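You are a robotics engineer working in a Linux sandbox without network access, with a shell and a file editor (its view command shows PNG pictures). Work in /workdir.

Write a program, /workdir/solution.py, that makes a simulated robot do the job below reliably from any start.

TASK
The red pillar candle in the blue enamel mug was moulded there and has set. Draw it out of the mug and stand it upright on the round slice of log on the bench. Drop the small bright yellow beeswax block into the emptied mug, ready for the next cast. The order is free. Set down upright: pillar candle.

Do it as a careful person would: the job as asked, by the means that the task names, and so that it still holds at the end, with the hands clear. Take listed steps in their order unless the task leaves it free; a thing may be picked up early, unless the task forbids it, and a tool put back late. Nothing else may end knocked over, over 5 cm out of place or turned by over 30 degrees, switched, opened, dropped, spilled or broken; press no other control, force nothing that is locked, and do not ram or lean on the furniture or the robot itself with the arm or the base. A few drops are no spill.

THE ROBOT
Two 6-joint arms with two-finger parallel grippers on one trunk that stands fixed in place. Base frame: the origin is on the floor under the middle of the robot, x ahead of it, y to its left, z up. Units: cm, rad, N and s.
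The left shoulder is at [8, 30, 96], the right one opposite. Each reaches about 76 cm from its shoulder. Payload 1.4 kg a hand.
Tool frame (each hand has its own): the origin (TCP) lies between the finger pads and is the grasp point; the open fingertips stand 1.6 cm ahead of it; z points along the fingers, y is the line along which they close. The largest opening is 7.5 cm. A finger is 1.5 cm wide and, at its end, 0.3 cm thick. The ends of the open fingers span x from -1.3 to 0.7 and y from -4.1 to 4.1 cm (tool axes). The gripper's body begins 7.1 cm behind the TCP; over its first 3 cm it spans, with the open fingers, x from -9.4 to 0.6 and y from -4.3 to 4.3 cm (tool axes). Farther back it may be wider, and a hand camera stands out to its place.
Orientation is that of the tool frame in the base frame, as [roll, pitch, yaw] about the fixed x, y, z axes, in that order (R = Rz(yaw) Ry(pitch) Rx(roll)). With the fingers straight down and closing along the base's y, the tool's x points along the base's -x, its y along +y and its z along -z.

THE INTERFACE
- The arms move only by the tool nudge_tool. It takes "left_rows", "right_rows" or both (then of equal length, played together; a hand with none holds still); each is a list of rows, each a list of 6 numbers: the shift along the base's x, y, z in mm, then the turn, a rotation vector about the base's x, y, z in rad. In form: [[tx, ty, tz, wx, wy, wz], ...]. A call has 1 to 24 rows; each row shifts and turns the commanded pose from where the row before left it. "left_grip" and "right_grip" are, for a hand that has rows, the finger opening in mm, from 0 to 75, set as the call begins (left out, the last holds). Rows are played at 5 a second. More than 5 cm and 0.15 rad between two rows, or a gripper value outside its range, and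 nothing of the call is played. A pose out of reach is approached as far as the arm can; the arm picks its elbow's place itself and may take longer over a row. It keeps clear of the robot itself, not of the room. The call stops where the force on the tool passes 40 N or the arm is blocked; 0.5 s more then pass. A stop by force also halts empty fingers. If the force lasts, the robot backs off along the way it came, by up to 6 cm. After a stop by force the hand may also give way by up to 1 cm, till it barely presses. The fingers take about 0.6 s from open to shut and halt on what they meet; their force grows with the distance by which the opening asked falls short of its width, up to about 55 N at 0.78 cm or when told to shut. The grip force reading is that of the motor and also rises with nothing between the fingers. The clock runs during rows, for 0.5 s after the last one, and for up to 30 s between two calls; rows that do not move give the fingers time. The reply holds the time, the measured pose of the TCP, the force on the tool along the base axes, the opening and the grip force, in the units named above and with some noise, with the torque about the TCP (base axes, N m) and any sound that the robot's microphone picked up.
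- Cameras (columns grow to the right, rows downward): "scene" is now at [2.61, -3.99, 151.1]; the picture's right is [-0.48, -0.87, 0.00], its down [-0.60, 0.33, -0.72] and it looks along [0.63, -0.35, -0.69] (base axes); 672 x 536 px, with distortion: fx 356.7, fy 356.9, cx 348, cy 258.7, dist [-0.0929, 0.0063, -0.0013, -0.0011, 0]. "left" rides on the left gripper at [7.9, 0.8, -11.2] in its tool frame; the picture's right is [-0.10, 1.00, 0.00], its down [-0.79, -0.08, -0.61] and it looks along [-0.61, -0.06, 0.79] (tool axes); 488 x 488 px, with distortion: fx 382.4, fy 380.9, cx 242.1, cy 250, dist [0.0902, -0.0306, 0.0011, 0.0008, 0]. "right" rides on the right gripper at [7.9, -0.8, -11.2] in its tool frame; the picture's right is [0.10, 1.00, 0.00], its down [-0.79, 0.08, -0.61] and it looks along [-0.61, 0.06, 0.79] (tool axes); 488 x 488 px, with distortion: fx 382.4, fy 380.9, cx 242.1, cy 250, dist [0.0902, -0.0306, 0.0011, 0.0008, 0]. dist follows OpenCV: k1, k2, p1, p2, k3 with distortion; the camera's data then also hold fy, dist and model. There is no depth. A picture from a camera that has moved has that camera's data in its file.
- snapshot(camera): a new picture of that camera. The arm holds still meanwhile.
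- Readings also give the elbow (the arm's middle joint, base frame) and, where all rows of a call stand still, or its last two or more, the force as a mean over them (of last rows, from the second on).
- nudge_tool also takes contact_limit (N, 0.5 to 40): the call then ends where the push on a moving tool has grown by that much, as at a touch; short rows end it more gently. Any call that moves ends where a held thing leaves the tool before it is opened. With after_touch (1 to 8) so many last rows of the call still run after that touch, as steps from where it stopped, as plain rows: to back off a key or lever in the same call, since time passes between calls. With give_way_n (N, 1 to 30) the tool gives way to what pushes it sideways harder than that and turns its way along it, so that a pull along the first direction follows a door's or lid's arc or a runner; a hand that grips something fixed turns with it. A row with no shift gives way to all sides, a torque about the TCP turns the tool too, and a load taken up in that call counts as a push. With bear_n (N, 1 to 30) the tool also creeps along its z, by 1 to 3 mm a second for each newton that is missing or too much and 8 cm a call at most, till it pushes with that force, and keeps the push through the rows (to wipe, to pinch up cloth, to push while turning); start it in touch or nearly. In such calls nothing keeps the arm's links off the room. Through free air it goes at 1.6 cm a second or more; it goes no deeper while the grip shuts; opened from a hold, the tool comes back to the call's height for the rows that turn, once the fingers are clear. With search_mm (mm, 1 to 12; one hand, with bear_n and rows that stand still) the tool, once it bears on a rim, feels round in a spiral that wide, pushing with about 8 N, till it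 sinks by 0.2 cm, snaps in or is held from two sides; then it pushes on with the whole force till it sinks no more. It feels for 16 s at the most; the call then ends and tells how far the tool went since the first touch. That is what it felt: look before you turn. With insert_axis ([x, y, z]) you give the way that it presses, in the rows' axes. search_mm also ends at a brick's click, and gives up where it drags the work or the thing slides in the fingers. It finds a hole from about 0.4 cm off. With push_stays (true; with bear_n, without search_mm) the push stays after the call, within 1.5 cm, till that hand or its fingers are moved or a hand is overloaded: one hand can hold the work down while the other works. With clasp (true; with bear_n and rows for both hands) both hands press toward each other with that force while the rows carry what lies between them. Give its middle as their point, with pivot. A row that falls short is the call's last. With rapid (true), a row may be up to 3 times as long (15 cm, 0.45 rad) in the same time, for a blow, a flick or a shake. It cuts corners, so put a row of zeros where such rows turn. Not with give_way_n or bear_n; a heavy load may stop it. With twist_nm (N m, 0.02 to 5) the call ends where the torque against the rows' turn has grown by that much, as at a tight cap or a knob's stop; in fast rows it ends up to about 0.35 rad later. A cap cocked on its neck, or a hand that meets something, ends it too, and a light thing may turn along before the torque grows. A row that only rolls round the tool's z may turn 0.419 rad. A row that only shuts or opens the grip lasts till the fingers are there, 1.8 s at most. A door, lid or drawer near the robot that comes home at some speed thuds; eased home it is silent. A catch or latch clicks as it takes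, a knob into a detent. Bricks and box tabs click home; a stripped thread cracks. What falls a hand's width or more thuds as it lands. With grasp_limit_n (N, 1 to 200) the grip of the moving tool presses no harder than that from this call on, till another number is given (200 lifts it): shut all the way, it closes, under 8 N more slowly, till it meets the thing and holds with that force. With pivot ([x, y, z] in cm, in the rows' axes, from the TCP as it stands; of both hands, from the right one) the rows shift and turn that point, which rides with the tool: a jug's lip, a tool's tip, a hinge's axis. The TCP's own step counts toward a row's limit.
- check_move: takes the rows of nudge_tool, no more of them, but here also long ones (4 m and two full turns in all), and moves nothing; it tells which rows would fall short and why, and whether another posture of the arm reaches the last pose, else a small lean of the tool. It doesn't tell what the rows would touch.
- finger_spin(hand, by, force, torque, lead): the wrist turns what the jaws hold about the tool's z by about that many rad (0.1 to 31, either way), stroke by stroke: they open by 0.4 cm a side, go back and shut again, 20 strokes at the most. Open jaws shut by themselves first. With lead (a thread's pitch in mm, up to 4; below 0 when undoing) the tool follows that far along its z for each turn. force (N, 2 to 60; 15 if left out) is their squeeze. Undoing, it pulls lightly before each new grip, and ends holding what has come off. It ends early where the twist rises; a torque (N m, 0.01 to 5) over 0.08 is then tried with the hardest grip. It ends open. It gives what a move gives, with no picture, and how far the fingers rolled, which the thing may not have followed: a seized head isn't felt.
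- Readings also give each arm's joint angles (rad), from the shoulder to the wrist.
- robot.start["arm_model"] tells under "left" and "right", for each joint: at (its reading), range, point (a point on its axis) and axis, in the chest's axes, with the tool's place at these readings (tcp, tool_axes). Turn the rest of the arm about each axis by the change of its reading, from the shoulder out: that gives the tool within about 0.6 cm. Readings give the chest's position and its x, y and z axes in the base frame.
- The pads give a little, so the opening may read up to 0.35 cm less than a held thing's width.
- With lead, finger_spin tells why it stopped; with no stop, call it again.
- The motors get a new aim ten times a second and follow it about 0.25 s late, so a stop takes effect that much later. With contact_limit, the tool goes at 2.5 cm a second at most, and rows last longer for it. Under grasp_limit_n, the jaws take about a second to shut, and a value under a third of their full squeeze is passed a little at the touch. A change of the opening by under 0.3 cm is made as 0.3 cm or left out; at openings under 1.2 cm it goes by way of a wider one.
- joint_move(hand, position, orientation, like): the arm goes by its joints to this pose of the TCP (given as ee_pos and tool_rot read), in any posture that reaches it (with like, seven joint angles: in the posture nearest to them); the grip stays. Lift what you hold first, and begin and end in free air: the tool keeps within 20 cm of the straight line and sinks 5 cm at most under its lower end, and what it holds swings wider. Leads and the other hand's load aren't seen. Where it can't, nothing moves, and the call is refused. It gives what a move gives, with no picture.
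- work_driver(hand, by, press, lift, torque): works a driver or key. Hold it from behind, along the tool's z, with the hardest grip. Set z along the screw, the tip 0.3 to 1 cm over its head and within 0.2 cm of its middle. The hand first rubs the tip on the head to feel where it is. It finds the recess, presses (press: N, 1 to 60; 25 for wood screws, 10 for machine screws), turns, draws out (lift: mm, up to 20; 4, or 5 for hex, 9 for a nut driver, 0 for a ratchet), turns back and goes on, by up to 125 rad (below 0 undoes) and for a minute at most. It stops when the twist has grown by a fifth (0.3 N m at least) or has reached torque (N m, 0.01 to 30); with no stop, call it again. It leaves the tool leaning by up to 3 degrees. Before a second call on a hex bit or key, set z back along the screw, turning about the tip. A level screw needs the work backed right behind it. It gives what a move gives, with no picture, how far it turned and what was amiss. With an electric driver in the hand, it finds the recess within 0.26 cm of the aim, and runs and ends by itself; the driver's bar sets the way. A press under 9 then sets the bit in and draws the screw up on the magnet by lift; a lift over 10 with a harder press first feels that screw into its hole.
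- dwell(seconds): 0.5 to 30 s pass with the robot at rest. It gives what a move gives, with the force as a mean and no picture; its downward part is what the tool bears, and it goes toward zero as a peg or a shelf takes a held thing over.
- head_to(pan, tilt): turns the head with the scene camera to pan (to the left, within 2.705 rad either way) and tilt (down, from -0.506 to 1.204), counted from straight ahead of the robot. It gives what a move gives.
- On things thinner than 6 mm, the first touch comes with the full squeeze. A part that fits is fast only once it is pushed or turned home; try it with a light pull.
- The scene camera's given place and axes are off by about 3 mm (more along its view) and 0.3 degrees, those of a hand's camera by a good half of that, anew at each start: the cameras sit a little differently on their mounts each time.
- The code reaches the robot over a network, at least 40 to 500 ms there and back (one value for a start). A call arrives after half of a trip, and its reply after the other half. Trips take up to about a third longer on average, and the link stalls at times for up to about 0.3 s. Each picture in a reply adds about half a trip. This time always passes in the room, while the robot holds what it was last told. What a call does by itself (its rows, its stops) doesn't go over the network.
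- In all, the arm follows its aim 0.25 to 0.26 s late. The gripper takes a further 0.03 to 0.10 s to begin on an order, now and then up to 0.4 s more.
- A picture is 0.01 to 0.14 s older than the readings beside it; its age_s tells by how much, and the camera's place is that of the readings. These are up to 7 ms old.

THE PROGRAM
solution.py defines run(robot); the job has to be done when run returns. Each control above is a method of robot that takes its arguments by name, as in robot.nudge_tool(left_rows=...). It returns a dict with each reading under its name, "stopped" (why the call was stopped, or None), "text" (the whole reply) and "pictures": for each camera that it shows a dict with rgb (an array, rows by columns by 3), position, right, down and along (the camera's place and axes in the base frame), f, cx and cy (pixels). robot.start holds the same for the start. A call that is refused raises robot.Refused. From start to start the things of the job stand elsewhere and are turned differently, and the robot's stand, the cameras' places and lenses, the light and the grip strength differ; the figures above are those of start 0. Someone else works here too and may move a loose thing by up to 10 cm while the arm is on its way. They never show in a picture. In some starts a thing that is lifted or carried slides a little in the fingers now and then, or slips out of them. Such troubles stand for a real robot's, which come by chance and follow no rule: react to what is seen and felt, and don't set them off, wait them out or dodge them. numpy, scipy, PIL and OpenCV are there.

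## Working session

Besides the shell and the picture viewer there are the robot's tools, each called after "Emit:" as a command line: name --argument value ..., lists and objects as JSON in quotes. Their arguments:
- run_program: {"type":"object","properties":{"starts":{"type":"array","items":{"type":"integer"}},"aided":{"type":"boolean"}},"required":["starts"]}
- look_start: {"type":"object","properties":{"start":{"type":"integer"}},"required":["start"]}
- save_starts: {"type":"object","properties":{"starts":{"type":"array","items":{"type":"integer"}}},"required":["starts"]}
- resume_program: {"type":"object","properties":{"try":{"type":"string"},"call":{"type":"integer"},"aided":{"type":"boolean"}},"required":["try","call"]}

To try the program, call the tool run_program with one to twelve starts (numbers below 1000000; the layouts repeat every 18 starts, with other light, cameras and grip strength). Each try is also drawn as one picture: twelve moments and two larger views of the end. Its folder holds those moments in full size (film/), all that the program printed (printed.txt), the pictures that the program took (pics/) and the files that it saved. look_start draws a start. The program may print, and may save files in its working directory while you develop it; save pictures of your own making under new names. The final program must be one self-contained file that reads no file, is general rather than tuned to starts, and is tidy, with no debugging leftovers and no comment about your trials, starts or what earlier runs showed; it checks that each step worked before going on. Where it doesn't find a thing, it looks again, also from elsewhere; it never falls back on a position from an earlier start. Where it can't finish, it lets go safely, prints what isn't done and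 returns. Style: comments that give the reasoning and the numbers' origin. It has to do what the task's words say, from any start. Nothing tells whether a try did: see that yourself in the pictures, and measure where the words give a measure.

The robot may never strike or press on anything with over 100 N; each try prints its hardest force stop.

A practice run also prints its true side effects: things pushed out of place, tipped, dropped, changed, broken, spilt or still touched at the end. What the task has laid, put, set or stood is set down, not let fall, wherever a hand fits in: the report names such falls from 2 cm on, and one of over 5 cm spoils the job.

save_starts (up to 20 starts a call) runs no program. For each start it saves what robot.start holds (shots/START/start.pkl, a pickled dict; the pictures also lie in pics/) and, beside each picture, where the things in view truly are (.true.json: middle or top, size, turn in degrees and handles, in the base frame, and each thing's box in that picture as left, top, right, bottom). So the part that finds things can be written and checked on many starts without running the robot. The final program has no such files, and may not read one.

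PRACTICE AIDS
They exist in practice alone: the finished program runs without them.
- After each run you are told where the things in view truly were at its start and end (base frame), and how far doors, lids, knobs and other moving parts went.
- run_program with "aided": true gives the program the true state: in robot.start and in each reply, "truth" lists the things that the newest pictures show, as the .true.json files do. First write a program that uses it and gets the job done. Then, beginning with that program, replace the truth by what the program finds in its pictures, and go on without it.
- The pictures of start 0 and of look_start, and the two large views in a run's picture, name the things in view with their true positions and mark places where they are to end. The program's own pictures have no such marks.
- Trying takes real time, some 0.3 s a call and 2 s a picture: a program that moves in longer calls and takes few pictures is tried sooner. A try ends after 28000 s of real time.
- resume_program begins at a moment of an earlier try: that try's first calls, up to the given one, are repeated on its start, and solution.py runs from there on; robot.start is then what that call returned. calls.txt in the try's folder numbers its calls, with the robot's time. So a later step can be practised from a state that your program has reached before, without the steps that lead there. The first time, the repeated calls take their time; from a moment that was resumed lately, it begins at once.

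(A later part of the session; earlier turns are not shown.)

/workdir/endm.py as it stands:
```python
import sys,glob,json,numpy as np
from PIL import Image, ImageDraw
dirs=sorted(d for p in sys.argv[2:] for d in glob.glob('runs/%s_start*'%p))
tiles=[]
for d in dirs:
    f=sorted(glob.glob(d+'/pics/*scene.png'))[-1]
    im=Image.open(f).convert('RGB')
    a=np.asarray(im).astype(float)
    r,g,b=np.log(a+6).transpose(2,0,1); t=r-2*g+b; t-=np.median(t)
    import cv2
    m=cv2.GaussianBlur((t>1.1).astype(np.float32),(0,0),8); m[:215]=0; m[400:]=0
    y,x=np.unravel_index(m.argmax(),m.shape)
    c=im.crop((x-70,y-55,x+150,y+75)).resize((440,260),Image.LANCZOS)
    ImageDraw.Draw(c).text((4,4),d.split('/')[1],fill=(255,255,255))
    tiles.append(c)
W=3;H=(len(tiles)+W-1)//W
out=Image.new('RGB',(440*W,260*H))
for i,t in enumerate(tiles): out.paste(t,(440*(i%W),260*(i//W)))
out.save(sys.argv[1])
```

Emit:
run_program --starts '[2169,2170,2171,2172,2173,2174,2175,2176,2177]'

```text
start 2169: the program ran to its end; ended at 161 s after 84 calls; force stops 0; side effects: none; picture: runs/032_start2169/film.png
truly, at the start (base frame, cm): pillar candle middle [63.0, -18.8, 99.6], turned -90.0 degrees; plain log slice middle [71.1, 3.0, 92.7], turned 80.0 degrees; beeswax block middle [55.7, -28.3, 93.5], turned 82.0 degrees; wicked candle jar middle [60.0, 17.2, 95.5], turned -90.0 degrees; enamel mug middle [64.9, -18.8, 96.3], turned 0.0 degrees; beeswax block middle [68.6, 27.0, 73.0], turned -98.0 degrees; beeswax block middle [68.5, 36.1, 73.0], turned -100.0 degrees; birdhouse front middle [60.0, 58.0, 92.9], turned 2.0 degrees; beeswax block middle [68.5, 18.1, 73.0], turned -100.0 degrees; old horseshoe middle [59.7, -58.0, 92.5], turned -90.0 degrees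; electric branding iron middle [79.2, -38.0, 95.6], turned 0.0 degrees
truly, at the end (base frame, cm): pillar candle middle [71.1, 3.0, 100.4], turned -61.0 degrees; plain log slice middle [71.1, 3.0, 92.7], turned 80.0 degrees; beeswax block middle [63.1, -18.2, 95.9], turned 13.0 degrees; birdhouse front middle [60.0, 58.0, 92.9], turned 2.0 degrees; old horseshoe middle [59.7, -58.0, 92.5], turned -90.0 degrees; birch block middle [60.0, 78.0, 94.5], turned -86.0 degrees; wicked candle jar middle [60.0, 17.2, 95.5], turned -90.0 degrees; enamel mug middle [64.9, -18.8, 96.3], turned 0.0 degrees
truly, parts that move: tumbler switch turns from 0 (shut) to 50 (open) degrees: 0 at the start, 0 to 0 on the way, 0 at the end; branding iron switch turns from 0 (shut) to 50 (open) degrees: -0 at the start, -0 to -0 on the way, -0 at the end; tumbler lid turns from 0 (shut) to 100 (open) degrees: -0 at the start, -0 to -0 on the way, -0 at the end; craft drawer slides from 0 (shut) to 420 (open) mm: 0 at the start, 0 to 0 on the way, 0 at the end; wax melter dial turns from 0 (shut) to 90 (open) degrees: 0 at the start, 0 to 0 on the way, 0 at the end; wax spigot turns from 0 (shut) to 80 (open) degrees: 0 at the start, 0 to 0 on the way, 0 at the end
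Done: the candle stands on the log and the block is in the mug.

start 2170: the program ran to its end; ended at 93 s after 60 calls; force stops 0; side effects: none; picture: runs/032_start2170/film.png
truly, at the start (base frame, cm): pillar candle middle [63.0, -13.8, 99.6], turned -90.0 degrees; plain log slice middle [60.2, 5.1, 92.7], turned -35.0 degrees; beeswax block middle [53.2, -36.8, 93.5], turned 60.0 degrees; wicked candle jar middle [60.0, 22.2, 95.5], turned -90.0 degrees; enamel mug middle [64.9, -13.8, 96.3], turned 0.0 degrees; beeswax block middle [68.5, -22.1, 73.0], turned -94.0 degrees; birdhouse front middle [60.0, 63.0, 92.9], turned 2.0 degrees; electric branding iron middle [79.2, -33.0, 95.6], turned 0.0 degrees; craft drawer middle [73.3, 6.0, 74.5], slid to 0.0 (shut 0.0, open 42.0)
truly, at the end (base frame, cm): pillar candle middle [60.7, 5.4, 100.4], turned -72.0 degrees; plain log slice middle [60.2, 5.1, 92.7], turned -35.0 degrees; beeswax block middle [63.2, -14.9, 95.6], turned -6.0 degrees; old horseshoe middle [59.7, -53.0, 92.5], turned -90.0 degrees; birdhouse front middle [60.0, 63.0, 92.9], turned 2.0 degrees; wicked candle jar middle [60.0, 22.2, 95.5], turned -90.0 degrees
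truly, parts that move: craft drawer slides from 0 (shut) to 420 (open) mm: 0 at the start, 0 to 0 on the way, 0 at the end; tumbler lid turns from 0 (shut) to 100 (open) degrees: -0 at the start, -0 to -0 on the way, -0 at the end; wax melter dial turns from 0 (shut) to 90 (open) degrees: 0 at the start, 0 to 0 on the way, 0 at the end; wax spigot turns from 0 (shut) to 80 (open) degrees: 0 at the start, 0 to 0 on the way, 0 at the end; wire wheel switch turns from 0 (shut) to 50 (open) degrees: -0 at the start, -0 to -0 on the way, -0 at the end; tumbler switch turns from 0 (shut) to 50 (open) degrees: 0 at the start, 0 to 0 on the way, 0 at the end
Done: the candle stands on the log and the block is in the mug.

start 2171: the program ran to its end; ended at 99 s after 57 calls; force stops 0; side effects: none; picture: runs/032_start2171/film.png
truly, at the start (base frame, cm): pillar candle middle [59.0, -12.0, 99.6], turned -90.0 degrees; plain log slice middle [55.6, 1.8, 92.7], turned -103.0 degrees; beeswax block middle [57.9, -28.5, 93.5], turned 54.0 degrees; wicked candle jar middle [56.0, 24.0, 95.5], turned -90.0 degrees; enamel mug middle [60.9, -12.0, 96.3], turned 0.0 degrees; beeswax block middle [68.6, 27.0, 73.0], turned -98.0 degrees; beeswax block middle [68.5, 36.1, 73.0], turned -100.0 degrees; beeswax block middle [68.5, 18.1, 73.0], turned -100.0 degrees; electric branding iron middle [79.2, -38.0, 95.6], turned 0.0 degrees
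truly, at the end (base frame, cm): pillar candle middle [56.2, 1.6, 100.4], turned -76.0 degrees; plain log slice middle [55.6, 1.8, 92.7], turned -103.0 degrees; beeswax block middle [59.2, -11.6, 95.8], turned 18.0 degrees; birdhouse front middle [60.0, 58.0, 92.9], turned 2.0 degrees; old horseshoe middle [59.7, -58.0, 92.5], turned -90.0 degrees; wicked candle jar middle [56.0, 24.0, 95.5], turned -90.0 degrees; birch block middle [60.0, 78.0, 94.5], turned -86.0 degrees
truly, parts that move: craft drawer slides from 0 (shut) to 420 (open) mm: 0 at the start, 0 to 0 on the way, 0 at the end; tumbler lid turns from 0 (shut) to 100 (open) degrees: -0 at the start, -0 to -0 on the way, -0 at the end; wax spigot turns from 0 (shut) to 80 (open) degrees: 0 at the start, 0 to 0 on the way, 0 at the end; wax melter dial turns from 0 (shut) to 90 (open) degrees: 0 at the start, 0 to 0 on the way, 0 at the end; wire wheel switch turns from 0 (shut) to 50 (open) degrees: -0 at the start, -0 to -0 on the way, -0 at the end; branding iron switch turns from 0 (shut) to 50 (open) degrees: -0 at the start, -0 to -0 on the way, -0 at the end
Done: the candle stands on the log and the block is in the mug.

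start 2172: the program ran to its end; ended at 104 s after 56 calls; force stops 0; side effects: none; picture: runs/032_start2172/film.png
truly, at the start (base frame, cm): pillar candle middle [63.0, -14.5, 99.6], turned -90.0 degrees; plain log slice middle [70.4, 9.6, 92.7], turned 0.0 degrees; beeswax block middle [55.6, -39.4, 93.5], turned -134.0 degrees; wicked candle jar middle [60.0, 21.5, 95.5], turned -90.0 degrees; enamel mug middle [64.9, -14.5, 96.3], turned 0.0 degrees; beeswax block middle [68.6, 32.0, 73.0], turned -98.0 degrees; beeswax block middle [68.5, 23.1, 73.0], turned -100.0 degrees; beeswax block middle [68.5, -22.1, 73.0], turned -94.0 degrees; beeswax block middle [68.5, 41.1, 73.0], turned -100.0 degrees; birdhouse front middle [60.0, 63.0, 92.9], turned 2.0 degrees; electric branding iron middle [79.2, -33.0, 95.6], turned 0.0 degrees; craft drawer middle [73.3, 6.0, 74.5], slid to 0.0 (shut 0.0, open 42.0)
truly, at the end (base frame, cm): pillar candle middle [70.6, 10.1, 100.4], turned -70.0 degrees; plain log slice middle [70.4, 9.6, 92.7], turned 0.0 degrees; beeswax block middle [62.9, -14.6, 95.7], turned -161.0 degrees; old horseshoe middle [59.7, -53.0, 92.5], turned -90.0 degrees; birdhouse front middle [60.0, 63.0, 92.9], turned 2.0 degrees; wicked candle jar middle [60.0, 21.5, 95.5], turned -90.0 degrees
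truly, parts that move: craft drawer slides from 0 (shut) to 420 (open) mm: 0 at the start, 0 to 0 on the way, 0 at the end; tumbler lid turns from 0 (shut) to 100 (open) degrees: -0 at the start, -0 to -0 on the way, -0 at the end; wax spigot turns from 0 (shut) to 80 (open) degrees: 0 at the start, 0 to 0 on the way, 0 at the end; wax melter dial turns from 0 (shut) to 90 (open) degrees: 0 at the start, 0 to 0 on the way, 0 at the end; wire brush wheel turns from 0 (shut) to 360 (open) degrees: 0 at the start, 0 to 0 on the way, 0 at the end; tumbler switch turns from 0 (shut) to 50 (open) degrees: 0 at the start, 0 to 0 on the way, 0 at the end
Done: the candle stands on the log and the block is in the mug.

start 2173: the program ran to its end; ended at 171 s after 111 calls; force stops 0; side effects: none; picture: runs/032_start2173/film.png
truly, at the start (base frame, cm): pillar candle middle [68.0, 7.7, 99.6], turned -90.0 degrees; plain log slice middle [65.5, 28.4, 92.7], turned 58.0 degrees; beeswax block middle [60.5, -4.9, 93.5], turned -158.0 degrees; wicked candle jar middle [65.0, 43.7, 95.5], turned -90.0 degrees; enamel mug middle [69.9, 7.7, 96.3], turned 0.0 degrees; birdhouse front middle [65.0, 63.0, 92.9], turned 2.0 degrees
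truly, at the end (base frame, cm): pillar candle middle [65.6, 28.7, 100.4], turned -78.0 degrees; plain log slice middle [65.5, 28.4, 92.7], turned 57.0 degrees; beeswax block middle [66.6, 7.3, 95.6], turned -176.0 degrees; wicked candle jar middle [65.0, 43.7, 95.5], turned -90.0 degrees; old horseshoe middle [64.7, -53.0, 92.5], turned -90.0 degrees; birdhouse front middle [65.0, 63.0, 92.9], turned 2.0 degrees
truly, parts that move: wax spigot turns from 0 (shut) to 80 (open) degrees: 0 at the start, 0 to 0 on the way, 0 at the end; wax melter dial turns from 0 (shut) to 90 (open) degrees: 0 at the start, 0 to 0 on the way, 0 at the end; craft drawer slides from 0 (shut) to 420 (open) mm: 0 at the start, 0 to 0 on the way, 0 at the end; tumbler lid turns from 0 (shut) to 100 (open) degrees: -0 at the start, -0 to -0 on the way, -0 at the end; drill press ram slides from 0 (shut) to 80 (open) mm: -0 at the start, -0 to -0 on the way, -0 at the end; drill press switch turns from 0 (shut) to 50 (open) degrees: -0 at the start, -0 to -0 on the way, -0 at the end; drill press lever turns from 0 (shut) to 85 (open) degrees: -0 at the start, -0 to -0 on the way, -0 at the end; tumbler switch turns from 0 (shut) to 50 (open) degrees: 0 at the start, 0 to 0 on the way, 0 at the end
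Done: the candle stands on the log and the block is in the mug.

start 2174: the program ran to its end; ended at 94 s after 60 calls; force stops 0; side effects: none; picture: runs/032_start2174/film.png
truly, at the start (base frame, cm): pillar candle middle [63.0, -8.4, 99.6], turned -90.0 degrees; plain log slice middle [64.4, 11.0, 92.7], turned 26.0 degrees; beeswax block middle [64.5, -17.8, 93.5], turned 179.0 degrees; wicked candle jar middle [60.0, 27.6, 95.5], turned -90.0 degrees; beeswax block middle [68.5, 28.1, 73.0], turned -100.0 degrees; enamel mug middle [64.9, -8.4, 96.3], turned 0.0 degrees; beeswax block middle [68.3, 19.2, 73.0], turned -97.0 degrees; beeswax block middle [68.5, -17.1, 73.0], turned -94.0 degrees; craft drawer middle [73.3, 11.0, 74.5], slid to 0.0 (shut 0.0, open 42.0); electric branding iron middle [79.2, -28.0, 95.6], turned 0.0 degrees; birdhouse front middle [60.0, 68.0, 92.9], turned 2.0 degrees; wire wheel switch middle [72.0, -60.0, 95.0], turned to -0.0 degrees (shut 0.0, open 50.0)
truly, at the end (base frame, cm): pillar candle middle [64.6, 10.5, 100.4], turned -75.0 degrees; plain log slice middle [64.4, 11.0, 92.7], turned 26.0 degrees; beeswax block middle [61.8, -8.8, 95.6], turned -173.0 degrees; old horseshoe middle [59.7, -48.0, 92.5], turned -90.0 degrees; wicked candle jar middle [60.0, 27.6, 95.5], turned -90.0 degrees; birdhouse front middle [60.0, 68.0, 92.9], turned 2.0 degrees; polish slurry jug middle [61.0, -75.8, 96.0], turned -90.0 degrees
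truly, parts that move: craft drawer slides from 0 (shut) to 420 (open) mm: 0 at the start, 0 to 0 on the way, 0 at the end; wire wheel switch turns from 0 (shut) to 50 (open) degrees: -0 at the start, -0 to -0 on the way, -0 at the end; tumbler lid turns from 0 (shut) to 100 (open) degrees: -0 at the start, -0 to -0 on the way, -0 at the end; wax spigot turns from 0 (shut) to 80 (open) degrees: 0 at the start, 0 to 0 on the way, 0 at the end; wax melter dial turns from 0 (shut) to 90 (open) degrees: 0 at the start, 0 to 0 on the way, 0 at the end; tumbler switch turns from 0 (shut) to 50 (open) degrees: 0 at the start, 0 to 0 on the way, 0 at the end; branding iron switch turns from 0 (shut) to 50 (open) degrees: -0 at the start, -0 to -0 on the way, -0 at the end
Done: the candle stands on the log and the block is in the mug.

start 2175: the program ran to its end; ended at 91 s after 60 calls; force stops 0; side effects: none; picture: runs/032_start2175/film.png
truly, at the start (base frame, cm): pillar candle middle [63.0, -17.1, 99.6], turned -90.0 degrees; plain log slice middle [59.0, -1.4, 92.7], turned -65.0 degrees; beeswax block middle [57.3, -27.0, 93.5], turned -142.0 degrees; wicked candle jar middle [60.0, 18.9, 95.5], turned -90.0 degrees; enamel mug middle [64.9, -17.1, 96.3], turned 0.0 degrees; beeswax block middle [68.6, 32.0, 73.0], turned -98.0 degrees; beeswax block middle [68.5, 23.1, 73.0], turned -100.0 degrees; beeswax block middle [68.5, 41.1, 73.0], turned -100.0 degrees; birdhouse front middle [60.0, 63.0, 92.9], turned 2.0 degrees; electric branding iron middle [79.2, -33.0, 95.6], turned 0.0 degrees; branding iron switch middle [82.0, -33.0, 99.4], turned to -0.0 degrees (shut 0.0, open 50.0); craft drawer middle [73.3, 6.0, 74.5], slid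 to 0.0 (shut 0.0, open 42.0)
truly, at the end (base frame, cm): pillar candle middle [59.8, -2.1, 100.4], turned -75.0 degrees; plain log slice middle [59.0, -1.4, 92.7], turned -65.0 degrees; beeswax block middle [62.4, -16.9, 95.6], turned 174.0 degrees; old horseshoe middle [59.7, -53.0, 92.5], turned -90.0 degrees; birdhouse front middle [60.0, 63.0, 92.9], turned 2.0 degrees; wicked candle jar middle [60.0, 18.9, 95.5], turned -90.0 degrees
truly, parts that move: branding iron switch turns from 0 (shut) to 50 (open) degrees: -0 at the start, -0 to -0 on the way, -0 at the end; craft drawer slides from 0 (shut) to 420 (open) mm: 0 at the start, 0 to 0 on the way, 0 at the end; wire wheel switch turns from 0 (shut) to 50 (open) degrees: -0 at the start, -0 to -0 on the way, -0 at the end; tumbler switch turns from 0 (shut) to 50 (open) degrees: 0 at the start, 0 to 0 on the way, 0 at the end; tumbler lid turns from 0 (shut) to 100 (open) degrees: -0 at the start, -0 to -0 on the way, -0 at the end; wax melter dial turns from 0 (shut) to 90 (open) degrees: 0 at the start, 0 to 0 on the way, 0 at the end; wax spigot turns from 0 (shut) to 80 (open) degrees: 0 at the start, 0 to 0 on the way, 0 at the end
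Done: the candle stands on the log and the block is in the mug.

start 2176: the program ran to its end; ended at 99 s after 54 calls; force stops 0; side effects: none; picture: runs/032_start2176/film.png
truly, at the start (base frame, cm): pillar candle middle [63.0, -14.4, 99.6], turned -90.0 degrees; plain log slice middle [67.4, 10.2, 92.7], turned 82.0 degrees; beeswax block middle [54.6, -33.1, 93.5], turned 53.0 degrees; wicked candle jar middle [60.0, 21.6, 95.5], turned -90.0 degrees; enamel mug middle [64.9, -14.4, 96.3], turned 0.0 degrees; beeswax block middle [68.5, -22.1, 73.0], turned -94.0 degrees; beeswax block middle [68.4, -13.2, 73.0], turned -90.0 degrees; birdhouse front middle [60.0, 63.0, 92.9], turned 2.0 degrees; electric branding iron middle [79.2, -33.0, 95.6], turned 0.0 degrees; craft drawer middle [73.3, 6.0, 74.5], slid to 0.0 (shut 0.0, open 42.0)
truly, at the end (base frame, cm): pillar candle middle [67.9, 10.0, 100.4], turned -70.0 degrees; plain log slice middle [67.4, 10.2, 92.7], turned 82.0 degrees; beeswax block middle [63.2, -14.2, 95.8], turned 18.0 degrees; old horseshoe middle [59.7, -53.0, 92.5], turned -90.0 degrees; birdhouse front middle [60.0, 63.0, 92.9], turned 2.0 degrees; wicked candle jar middle [60.0, 21.6, 95.5], turned -90.0 degrees
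truly, parts that move: craft drawer slides from 0 (shut) to 420 (open) mm: 0 at the start, 0 to 0 on the way, 0 at the end; tumbler lid turns from 0 (shut) to 100 (open) degrees: -0 at the start, -0 to -0 on the way, -0 at the end; wax spigot turns from 0 (shut) to 80 (open) degrees: 0 at the start, 0 to 0 on the way, 0 at the end; wax melter dial turns from 0 (shut) to 90 (open) degrees: 0 at the start, 0 to 0 on the way, 0 at the end; wire wheel switch turns from 0 (shut) to 50 (open) degrees: -0 at the start, -0 to -0 on the way, -0 at the end; tumbler switch turns from 0 (shut) to 50 (open) degrees: 0 at the start, 0 to 0 on the way, 0 at the end; branding iron switch turns from 0 (shut) to 50 (open) degrees: -0 at the start, -0 to -0 on the way, -0 at the end
Done: the candle stands on the log and the block is in the mug.

start 2177: the program ran to its end; ended at 187 s after 99 calls; force stops 0; side effects: none; picture: runs/032_start2177/film.png
truly, at the start (base frame, cm): pillar candle middle [72.6, -12.0, 99.6], turned -90.0 degrees; plain log slice middle [70.4, 6.5, 92.7], turned 105.0 degrees; beeswax block middle [60.8, -30.9, 93.5], turned 85.0 degrees; wicked candle jar middle [69.6, 24.0, 95.5], turned -90.0 degrees; birdhouse front middle [65.0, 58.0, 92.9], turned 2.0 degrees; old horseshoe middle [64.7, -58.0, 92.5], turned -90.0 degrees; enamel mug middle [74.5, -12.0, 96.3], turned 0.0 degrees
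truly, at the end (base frame, cm): pillar candle middle [70.6, 6.5, 100.4], turned -68.0 degrees; plain log slice middle [70.4, 6.5, 92.7], turned 105.0 degrees; beeswax block middle [72.7, -11.8, 95.7], turned 15.0 degrees; birdhouse front middle [65.0, 58.0, 92.9], turned 2.0 degrees; old horseshoe middle [64.7, -58.0, 92.5], turned -90.0 degrees
truly, parts that move: tumbler switch turns from 0 (shut) to 50 (open) degrees: 0 at the start, 0 to 0 on the way, 0 at the end; branding iron switch turns from 0 (shut) to 50 (open) degrees: -0 at the start, -0 to -0 on the way, -0 at the end; tumbler lid turns from 0 (shut) to 100 (open) degrees: -0 at the start, -0 to -0 on the way, -0 at the end; craft drawer slides from 0 (shut) to 420 (open) mm: 0 at the start, 0 to 0 on the way, 0 at the end; wax spigot turns from 0 (shut) to 80 (open) degrees: 0 at the start, 0 to 0 on the way, 0 at the end; wax melter dial turns from 0 (shut) to 90 (open) degrees: 0 at the start, 0 to 0 on the way, 0 at the end; wire wheel switch turns from 0 (shut) to 50 (open) degrees: -0 at the start, -0 to -0 on the way, -0 at the end
Done: the candle stands on the log and the block is in the mug.
```

```bash
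cd /workdir && python endm.py end_c.png 031 032; for s in 032_start2169 032_start2173 032_start2177 031_start2161 031_start2168; do echo "== $s"; cat runs/$s/printed.txt; wc -l runs/$s/calls.txt; done; cat runs/032_start2173/calls.txt | cut -c1-170
```

```text
== 032_start2169
Done: the candle stands on the log and the block is in the mug.
84 runs/032_start2169/calls.txt
== 032_start2173
Done: the candle stands on the log and the block is in the mug.
111 runs/032_start2173/calls.txt
== 032_start2177
Done: the candle stands on the log and the block is in the mug.
99 runs/032_start2177/calls.txt
== 031_start2161
Done: the candle stands on the log and the block is in the mug.
78 runs/031_start2161/calls.txt
== 031_start2168
Done: the candle stands on the log and the block is in the mug.
86 runs/031_start2168/calls.txt
1 3.2 s nudge_tool
2 6.2 s nudge_tool
3 7.4 s head_to
4 7.5 s snapshot
5 11.8 s nudge_tool
6 13.0 s nudge_tool
7 13.1 s snapshot
8 15.3 s nudge_tool
9 16.4 s nudge_tool
10 16.4 s snapshot
11 18.1 s nudge_tool
12 18.1 s snapshot
13 19.7 s nudge_tool
14 21.3 s nudge_tool
15 23.3 s nudge_tool
16 25.2 s nudge_tool
17 25.3 s snapshot
18 27.3 s nudge_tool
19 27.4 s snapshot
20 32.4 s nudge_tool
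21 34.2 s nudge_tool
22 34.3 s snapshot
23 34.5 s snapshot
24 36.5 s nudge_tool
25 38.5 s nudge_tool
26 40.7 s nudge_tool
27 41.6 s nudge_tool
28 43.0 s nudge_tool
29 45.2 s nudge_tool
30 46.4 s nudge_tool
31 49.4 s nudge_tool
32 49.4 s snapshot
33 58.2 s nudge_tool
34 62.2 s nudge_tool
35 63.5 s nudge_tool
36 63.6 s snapshot
37 65.4 s nudge_tool
38 65.5 s snapshot
39 67.3 s nudge_tool
40 68.9 s nudge_tool
41 70.3 s nudge_tool
42 72.7 s nudge_tool
43 74.3 s nudge_tool
44 75.3 s nudge_tool
45 76.9 s nudge_tool
46 78.4 s nudge_tool
47 79.8 s nudge_tool
48 82.2 s nudge_tool
49 86.0 s nudge_tool
50 86.1 s snapshot
51 88.6 s nudge_tool
52 92.4 s nudge_tool
53 93.8 s nudge_tool
54 93.8 s snapshot
55 95.9 s nudge_tool
56 95.9 s snapshot
57 97.8 s nudge_tool
58 98.8 s nudge_tool
59 99.8 s nudge_tool
60 100.7 s nudge_tool
61 101.7 s nudge_tool
62 103.3 s nudge_tool
63 104.6 s nudge_tool
64 106.0 s nudge_tool
65 107.6 s nudge_tool
66 110.3 s nudge_tool
67 111.5 s nudge_tool
68 112.5 s nudge_tool
69 113.5 s nudge_tool
70 113.5 s snapshot
71 116.2 s nudge_tool
72 118.0 s nudge_tool
73 119.5 s nudge_tool
74 121.1 s nudge_tool
75 122.7 s nudge_tool
76 124.1 s nudge_tool
77 128.7 s nudge_tool
78 129.8 s nudge_tool
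79 129.9 s snapshot
80 131.5 s head_to
81 131.5 s snapshot
82 134.8 s nudge_tool
83 135.9 s nudge_tool
84 136.0 s snapshot
85 137.9 s nudge_tool
86 138.8 s nudge_tool
87 138.9 s snapshot
88 140.5 s nudge_tool
89 141.5 s nudge_tool
90 141.6 s snapshot
91 143.2 s nudge_tool
92 144.8 s nudge_tool
93 146.8 s nudge_tool
94 148.7 s nudge_tool
95 148.8 s snapshot
96 151.0 s nudge_tool
97 152.2 s head_to
98 152.3 s snapshot
99 152.5 s snapshot
100 154.6 s nudge_tool
101 155.9 s nudge_tool
102 158.1 s nudge_tool
103 160.3 s nudge_tool
104 161.2 s nudge_tool
105 162.8 s nudge_tool
106 165.0 s nudge_tool
107 166.2 s nudge_tool
108 169.4 s nudge_tool
109 169.4 s snapshot
110 171.0 s head_to
111 171.1 s snapshot
```

View /workdir/end_c.png

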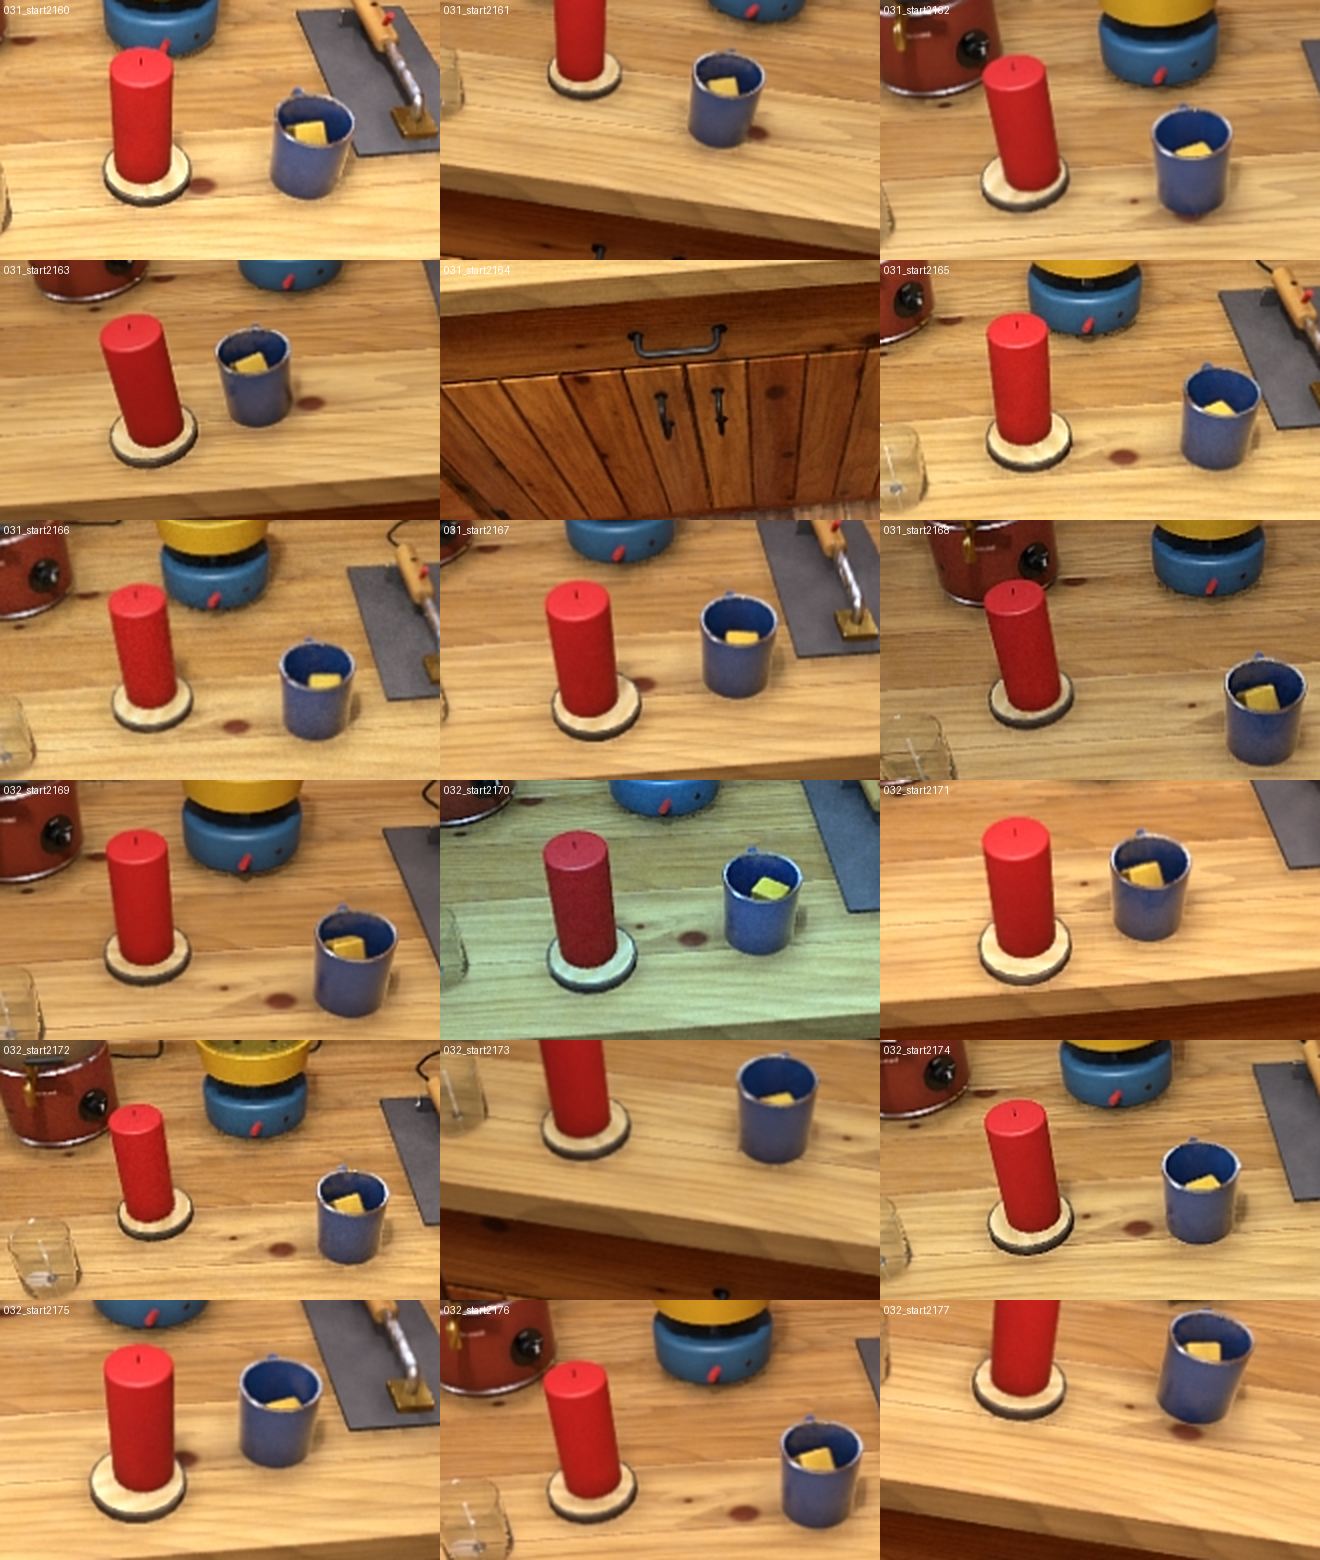

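View /workdir/runs/031_start2164/film.png

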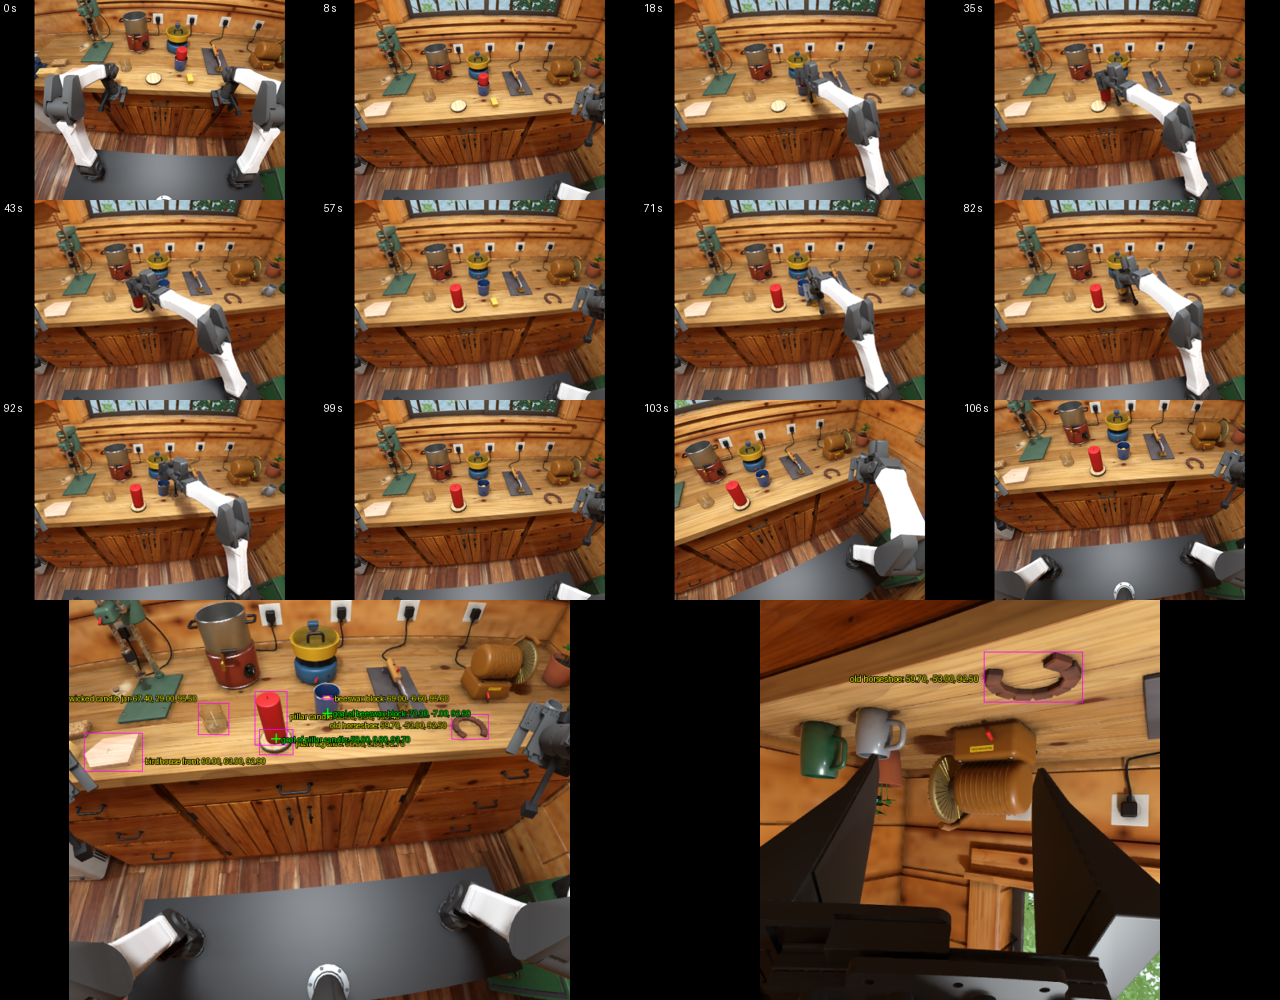

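View /workdir/runs/032_start2173/film.png

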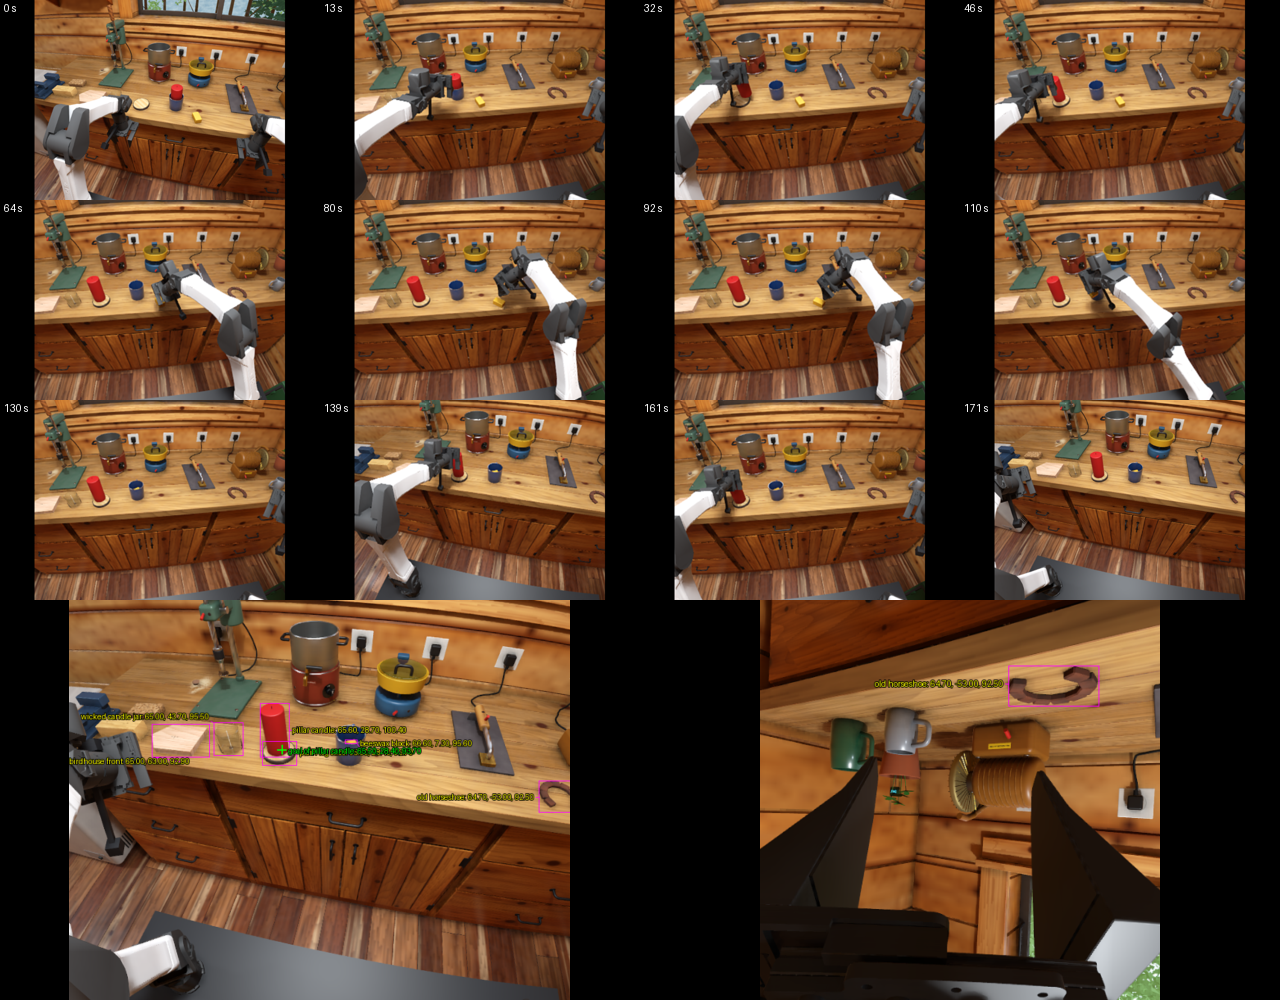

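```bash
cd /workdir && cat src/e_job.py
```

```text
# ---------------------------------------------------------------------------- the job

# Pan and tilt: the first takes in all that the arms can reach, the others serve for a second look.
HEAD_POSES = ((-0.1, 0.75), (0.2, 0.85), (-0.45, 0.85), (-0.1, 1.0))
ROUNDS = 14           # the longest way, with both detours, takes four; the rest are for setbacks


class Job:
    def __init__(self, robot):
        self.robot = robot
        self.arms = [Arm(robot, "left"), Arm(robot, "right")]
        self.scene = None
        self.head = None
        self.last_log = None
        self.log_missed = False
        self.dropped = False          # the block has been let go in the mug's mouth

    # Looking

    def head_view(self, pose):
        if pose != self.head:
            self.robot.head_to(pan=pose[0], tilt=pose[1])
            self.head = pose
        return View(self.robot.snapshot(camera="scene")["pictures"]["scene"])

    def survey(self):
        """Clear the view and find the things, turning the head while one is missing."""
        for arm in self.arms:
            self.park(arm)
        scenes = []
        for pose in HEAD_POSES:
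            scenes.append(Scene(self.head_view(pose), self.last_log))
            if not scenes[-1].missing():
                break
        self.scene = min(scenes, key=lambda scene: len(scene.missing()))
        self.last_log = self.scene.log

    @staticmethod
    def align(arm, name, view, layer, clouds, centre, least=0.75, **options):
        """Find a thing in the hand's picture, and learn from it where the hand truly is.

        least is the share of its outline that has to show.
        """
        # The hand is off by a turn at the wrist of some 2 degrees and a shift of some 0.8 cm;
        # that puts a thing up to 70 pixels from where it is expected, seldom more.
        place, frame = arm.pose()
        at_wrist = 0.035 * np.c_[np.cross(np.eye(3), centre - place - frame @ WRIST), np.eye(3)]
        ways = np.vstack([at_wrist, doubt(0.8, 0.8, 0.8, 0, 0, 0)])
        for search in (70, 30, 120):
            fit = match(view, layer, clouds, centre, ways, search, **options)
            if fit.support > least and np.hypot(*fit.shift[:2]) < 3 and abs(fit.shift[2]) < 5:
                return arm.correct(fit)
        raise Setback("the %s is not where the head camera saw it" % name)

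    # Getting about

    @staticmethod
    def tucked(arm, heading, height=109.0):
        """A folded posture that can swing about in front of the bench."""
        return arm.solve(at_height(arm.base + 32 * level(heading), height), tool(heading, 0.7),
                         lean=0.5)

    def travel(self, arm, goal, width=OPEN):
        """Go to a posture by the joints: directly if that is clear, else folded up in between."""
        ends = [arm.forward(arm.posture), arm.forward(goal)]
        posts = self.scene.posts(("block",) if width < 4 else ()) if self.scene else []
        floor = min([TRAVEL_FLOOR] + [headroom(*end, width) for end in ends]) - 0.5
        gap = min([3.0] + [clearance(*end, width, posts) for end in ends]) - 0.3
        first, last = (arm.heading_to(place) for place, _ in ends)
        for stops in ([], [self.tucked(arm, last)], [self.tucked(arm, first)],
                      [self.tucked(arm, first), self.tucked(arm, last)],
                      [self.tucked(arm, first, 120), self.tucked(arm, last, 120)]):
            stops = [arm.posture, *stops, goal]
            path = [step for pair in zip(stops, stops[1:]) for step in arm.arc(*pair)]
            if all(headroom(*pose, width) > floor and clearance(*pose, width, posts) > gap
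                   for pose in map(arm.forward, path)):
                break
        arm.play(path)

    @staticmethod
    def way_up(arm, posture, width=OPEN):
        """Postures that raise the hand to travelling height, drawn in as far as reach needs."""
        place, frame = arm.forward(posture)
        rise = max(0, TRAVEL_FLOOR - headroom(place, frame, width))
        for inward in np.arange(0, 20, 2):
            way = rise * UP - inward * level(arm.heading_to(place))
            path = arm.follow([(place + share * way, frame)
                               for share in eased(np.linalg.norm(way) / 2)], posture, 0.5)
            if path:
                return [posture] + path
        raise Setback("the %s arm finds no way up" % arm.side)

    def approach(self, arm, place, frame, width=OPEN):
        """Travel to over a pose and come down onto it."""
        posture = arm.solve(place, frame, lean=0.3)
        if posture is None:
            raise Setback("a pose is out of the %s arm's reach" % arm.side)
        path = self.way_up(arm, posture, width)[::-1]
        self.travel(arm, path[0], width)
        arm.play(path)
        arm.settle(0.5)

    def withdraw(self, arm, way, width=OPEN):
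        """Draw the hand back by this shift, then rise to travelling height."""
        arm.glide(arm.forward(arm.posture)[0] + way, lean=0.5)
        arm.play(self.way_up(arm, arm.posture, width))

    def park(self, arm):
        """Swing the arm outward, where it hides nothing from the head camera."""
        goal = self.tucked(arm, 0.6 * np.sign(arm.base[1]))
        if np.abs(goal - arm.posture).max() > 0.01:
            self.travel(arm, goal)

    # The candle

    def move_candle(self):
        plan = plan_candle(self.arms, self.scene)
        if plan is None:
            raise Setback("no arm can carry the candle to the log")
        arm = plan.arm
        self.approach(arm, *backed_off(plan.grip(plan.spot), 11))
        try:
            self.take_candle(plan)
            self.lift_candle(plan)
            self.carry_candle(plan)
        finally:
            self.stand_candle(plan)
            place, frame = arm.forward(arm.posture)
            self.withdraw(arm, backed_off((place, frame), 9)[0] - place)

    def take_candle(self, plan):
        """Close in by steps, with a look before each: the jaws have 0.55 cm to spare a side."""
        arm, foot = plan.arm, plan.spot
        low = 4.0 if self.scene.emptied else RIM - foot[2]
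        for distance in (6.5, 3.2, 0):
            view = arm.look()
            self.align(arm, "candle", view, view.red, [candle_cloud(foot, low)], foot + 11 * UP,
                       above=foot[2] + low + 1.5, fringe=1.5)
            arm.glide(*backed_off(plan.grip(foot), distance), step=1)
            arm.settle()
        if not plan.path(self.scene, lean=0.06):
            raise Setback("the arm's true reach falls short of the plan")
        arm.grip(0)
        if not arm.holds(2 * CANDLE_RADIUS):
            raise Setback("the fingers missed the candle")

    @staticmethod
    def check_hold(plan):
        """Measure how far under its top the candle is held now, and return how far it has slid.

        Three lines run up its near side; the longest counts, since a highlight can cut one short.
        """
        arm = plan.arm
        if not arm.holds(2 * CANDLE_RADIUS):
            raise Setback("the candle slipped out")
        view = arm.look()
        heights, tops = np.arange(-1.5, plan.below, 0.1), []
        for aside in (-0.5, 0, 0.5):
            line = (plan.hand[2] + heights[:, None]) * UP - CANDLE_RADIUS * level(aside)
            wax = view.read(view.red_or_black, view.pixels(plan.held(line))) > 0.35
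            tops.append(np.max(heights[wax & (np.cumsum(~wax) < 4)], initial=-np.inf))
        # Less than 0.5 cm is within the measure's error; no wax at all would be a failed measure.
        slid = plan.below - max(tops) if 0.5 < plan.below - max(tops) < np.inf else 0.0
        plan.below -= slid
        return slid

    def lift_candle(self, plan):
        """Draw the candle straight up, trying the hold while it can still go back where it stood."""
        arm, foot = plan.arm, plan.spot
        arm.play([arm.posture] * 5, load=CANDLE_WEIGHT)
        for z in np.arange(foot[2] + 3, min(carry_height(foot, self.scene.mug)[2], RIM - 1), 3):
            arm.glide(*plan.grip(at_height(foot, z)), step=0.8, lean=0.15)
            if self.check_hold(plan) and plan.below < 2:
                raise Setback("the candle slid in the fingers")

    def carry_candle(self, plan):
        """Take the lifted candle over its target, or over a free spot if that goes wrong."""
        try:
            if not self.swing_candle(plan):
                raise Setback("the candle's target is out of reach")
            if plan.spot[2] == LOG_TOP:
                self.check_log(plan.spot)
        except Setback:
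            if plan.arm.holds(2 * CANDLE_RADIUS):
                plan.spot = here = at_height(plan.held(np.zeros(3)), plan.spot[2])
                for plan.target in sorted(candle_spots(self.scene), key=lambda s: apart(s, here))[:60]:
                    if self.swing_candle(plan):
                        break
            raise
        self.check_hold(plan)

    def check_log(self, spot):
        """Make sure that the log still lies under the candle, which would tip on its edge."""
        log = find_log(self.head_view(HEAD_POSES[0]), spot)
        if log is None and not self.log_missed:     # a second time it is the arm that hides it
            self.log_missed = True
            raise Setback("the log is not where it was")
        if log is not None and apart(log, spot) > 2:
            self.scene.log = self.last_log = log
            raise Setback("the log has been moved")

    def swing_candle(self, plan):
        """Rise to carrying height and go over to the target, if there is a way."""
        arm = plan.arm
        path = plan.path(self.scene, lean=0.15)
        if path:
            arm.play(arm.line(*arm.forward(path[0]), step=1, lean=0.15) + path)
            plan.spot, plan.swerves = plan.target, (plan.swerves[1],) * 2
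        return bool(path)

    @staticmethod
    def stand_candle(plan):
        """Lower the candle, hand its weight over and let go, whatever has gone wrong before.

        The arm gives 1.2 cm for each newton, so taking the weight out of the command is worth
        5 cm more of lowering: the foot comes to rest even where its height is judged wrongly.
        """
        arm = plan.arm
        place, frame = plan.grip(plan.spot)
        for _ in range(3):
            with suppress(Setback):
                if arm.load and arm.holds(2 * CANDLE_RADIUS):
                    arm.glide(place + 1.2 * UP, frame, step=0.7, lean=0.25)
                    arm.settle(0.3)
                    arm.glide(place - 0.4 * UP, frame, step=0.4, lean=0.25)
                break
        with suppress(Setback):
            if arm.load:
                arm.play([arm.posture] * 8, load=0.0)
            arm.relax()
        arm.grip(OPEN)

    # The block

    def move_block(self):
        plan = plan_block(self.arms, self.scene)
        if plan is None:
            raise Setback("no arm can take the block")
        arm = plan.arm
        arm.grip(plan.opening)
        self.approach(arm, block_way(arm, plan.place, plan.frame)[0], plan.frame)
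        try:
            corners = self.take_block(plan)
            if plan.lay:
                self.lay_block(arm, *plan.lay)
            else:
                self.drop_block(plan, corners)
        finally:
            arm.grip(plan.opening)
            arm.load = 0.0
            self.withdraw(arm, 2 * UP - 4 * arm.forward(arm.posture)[1][:, 2])
            arm.grip(OPEN)

    def take_block(self, plan):
        """Close in with two looks, grip and lift; return the block's corners in the tool frame."""
        arm, block = plan.arm, self.scene.block
        for stop in block_way(arm, plan.place, plan.frame)[1:]:
            view = arm.look()
            self.align(arm, "block", view, view.yellow, [block.corners(0.25)], block.centre,
                       fringe=0.6)
            arm.glide(stop, plan.frame, step=1, lean=0.3)
            arm.settle()
        place, frame = arm.pose()
        arm.grip(0)
        if not arm.holds(plan.size):
            raise Setback("the fingers missed the block")
        arm.glide(plan.place + 2 * UP, step=0.8, lean=0.3, load=BLOCK_WEIGHT)
        return (block.corners(0.25) - place) @ frame

    @staticmethod
    def lay_block(arm, place, frame):
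        arm.glide(place + 1.5 * UP, frame, lean=0.3)
        arm.settle(0.3)
        arm.glide(place - 0.2 * UP, frame, step=0.5, lean=0.3, load=0.0)
        arm.relax()

    def sight_mug(self, plan, corners):
        """Look into the mug past the held block, and return the block's corners as they lie now.

        With the hand 7 cm to one side, the mug's mouth shows whole beside the block.
        """
        arm, mug = plan.arm, at_height(self.scene.mug, RIM)
        poses = []
        for side in (1, -1):
            heading = arm.heading_to(mug + 7 * side * level(arm.heading_to(mug) + np.pi / 2))
            place = at_height(arm.base + (apart(mug, arm.base) - 8) * level(heading), RIM + 6.5)
            poses.append((place, tool(heading, 0.55)))
        poses.sort(key=lambda pose: -clearance(*pose, plan.size, self.scene.posts(("block",))))
        self.approach(arm, *poses[0], plan.size)
        if not arm.holds(plan.size):
            raise Setback("the block slipped out")

        # Between the pads the block can have slid, and turned about their line.
        view, (place, frame) = arm.look(), arm.pose()
        ways = doubt(0.7, 0.15, 0.7, 0.03, 0.2, 0.03) @ np.kron(np.eye(2), frame.T)
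        held = place + corners @ frame.T
        fit = match(view, view.yellow, [held], place, ways, 30, fringe=0.6)

        in_sight = np.where(ndimage.maximum_filter(view.yellow, 7) > 0.6, np.nan, view.blue)
        self.align(arm, "mug", view, in_sight, [hoop(mug, MUG_BORE)], mug, least=0.65)
        return (fit.move(held) - place) @ frame if fit.support > 0.5 else corners

    def drop_block(self, plan, corners):
        """Dip the block's end into the mug and leave it to the caller to open the jaws."""
        arm = plan.arm
        try:
            self.withdraw(arm, -4 * plan.frame[:, 2], plan.size)
            corners = self.sight_mug(plan, corners)
            frame = tool(arm.heading_to(self.scene.mug), plan.drop_pitch)
            release = at_height(self.scene.mug, RIM) + offer(corners, frame)
            over = at_height(release, max(release[2], RIM + 1.8 - (corners @ frame[2]).min()))
            arm.glide(over, frame, step=1.2, lean=0.3)
            arm.settle()
            arm.glide(release, frame, step=0.6, lean=0.2)
            arm.settle(0.3, 1)
        except Setback:
            if arm.holds(plan.size):
                self.withdraw(arm, 2 * UP, plan.size)
                self.approach(arm, plan.place + 2 * UP, plan.frame, plan.size)
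                self.lay_block(arm, plan.place, plan.frame)
            raise
        self.dropped = arm.holds(plan.size)

    # The rounds

    def next_step(self):
        """What the scene calls for: the candle, then the block, then a better centred candle."""
        scene = self.scene
        can_carry = all(thing is not None for thing in (scene.candle, scene.mug, scene.log))
        if can_carry and scene.off_centre() > LOG_RADIUS - 1.5:
            return self.move_candle
        if scene.emptied and scene.block is not None:
            return self.move_block
        if can_carry and scene.off_centre() > LOG_FACE - CANDLE_RADIUS:     # its foot overhangs
            return self.move_candle
        return None

    def undone(self):
        scene, tasks = self.scene, []
        if scene.off_centre() > LOG_RADIUS - 1.5:
            tasks.append("the candle does not stand on the log")
        # Lying flat on the mug's floor the block can't be seen from the head.
        if not (scene.filled or self.dropped and scene.emptied and scene.block is None):
            tasks.append("the block is not in the mug")
        return tasks

    def work(self):
        self.survey()
        for _ in range(ROUNDS):
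            step = self.next_step()
            if step is None:
                return
            try:
                step()
            except Setback as setback:
                print("Looking again:", setback)
            self.survey()


def run(robot):
    job = Job(robot)
    try:
        job.work()
    except (Setback, robot.Refused) as trouble:
        print("Not finished, the arms can't go on:", trouble)
        return
    tasks = job.undone()
    if tasks:
        unseen = job.scene.missing()
        print("Not done:", " and ".join(tasks), "(not found: %s)" % ", ".join(unseen) if unseen else "")
    else:
        print("Done: the candle stands on the log and the block is in the mug.")
```

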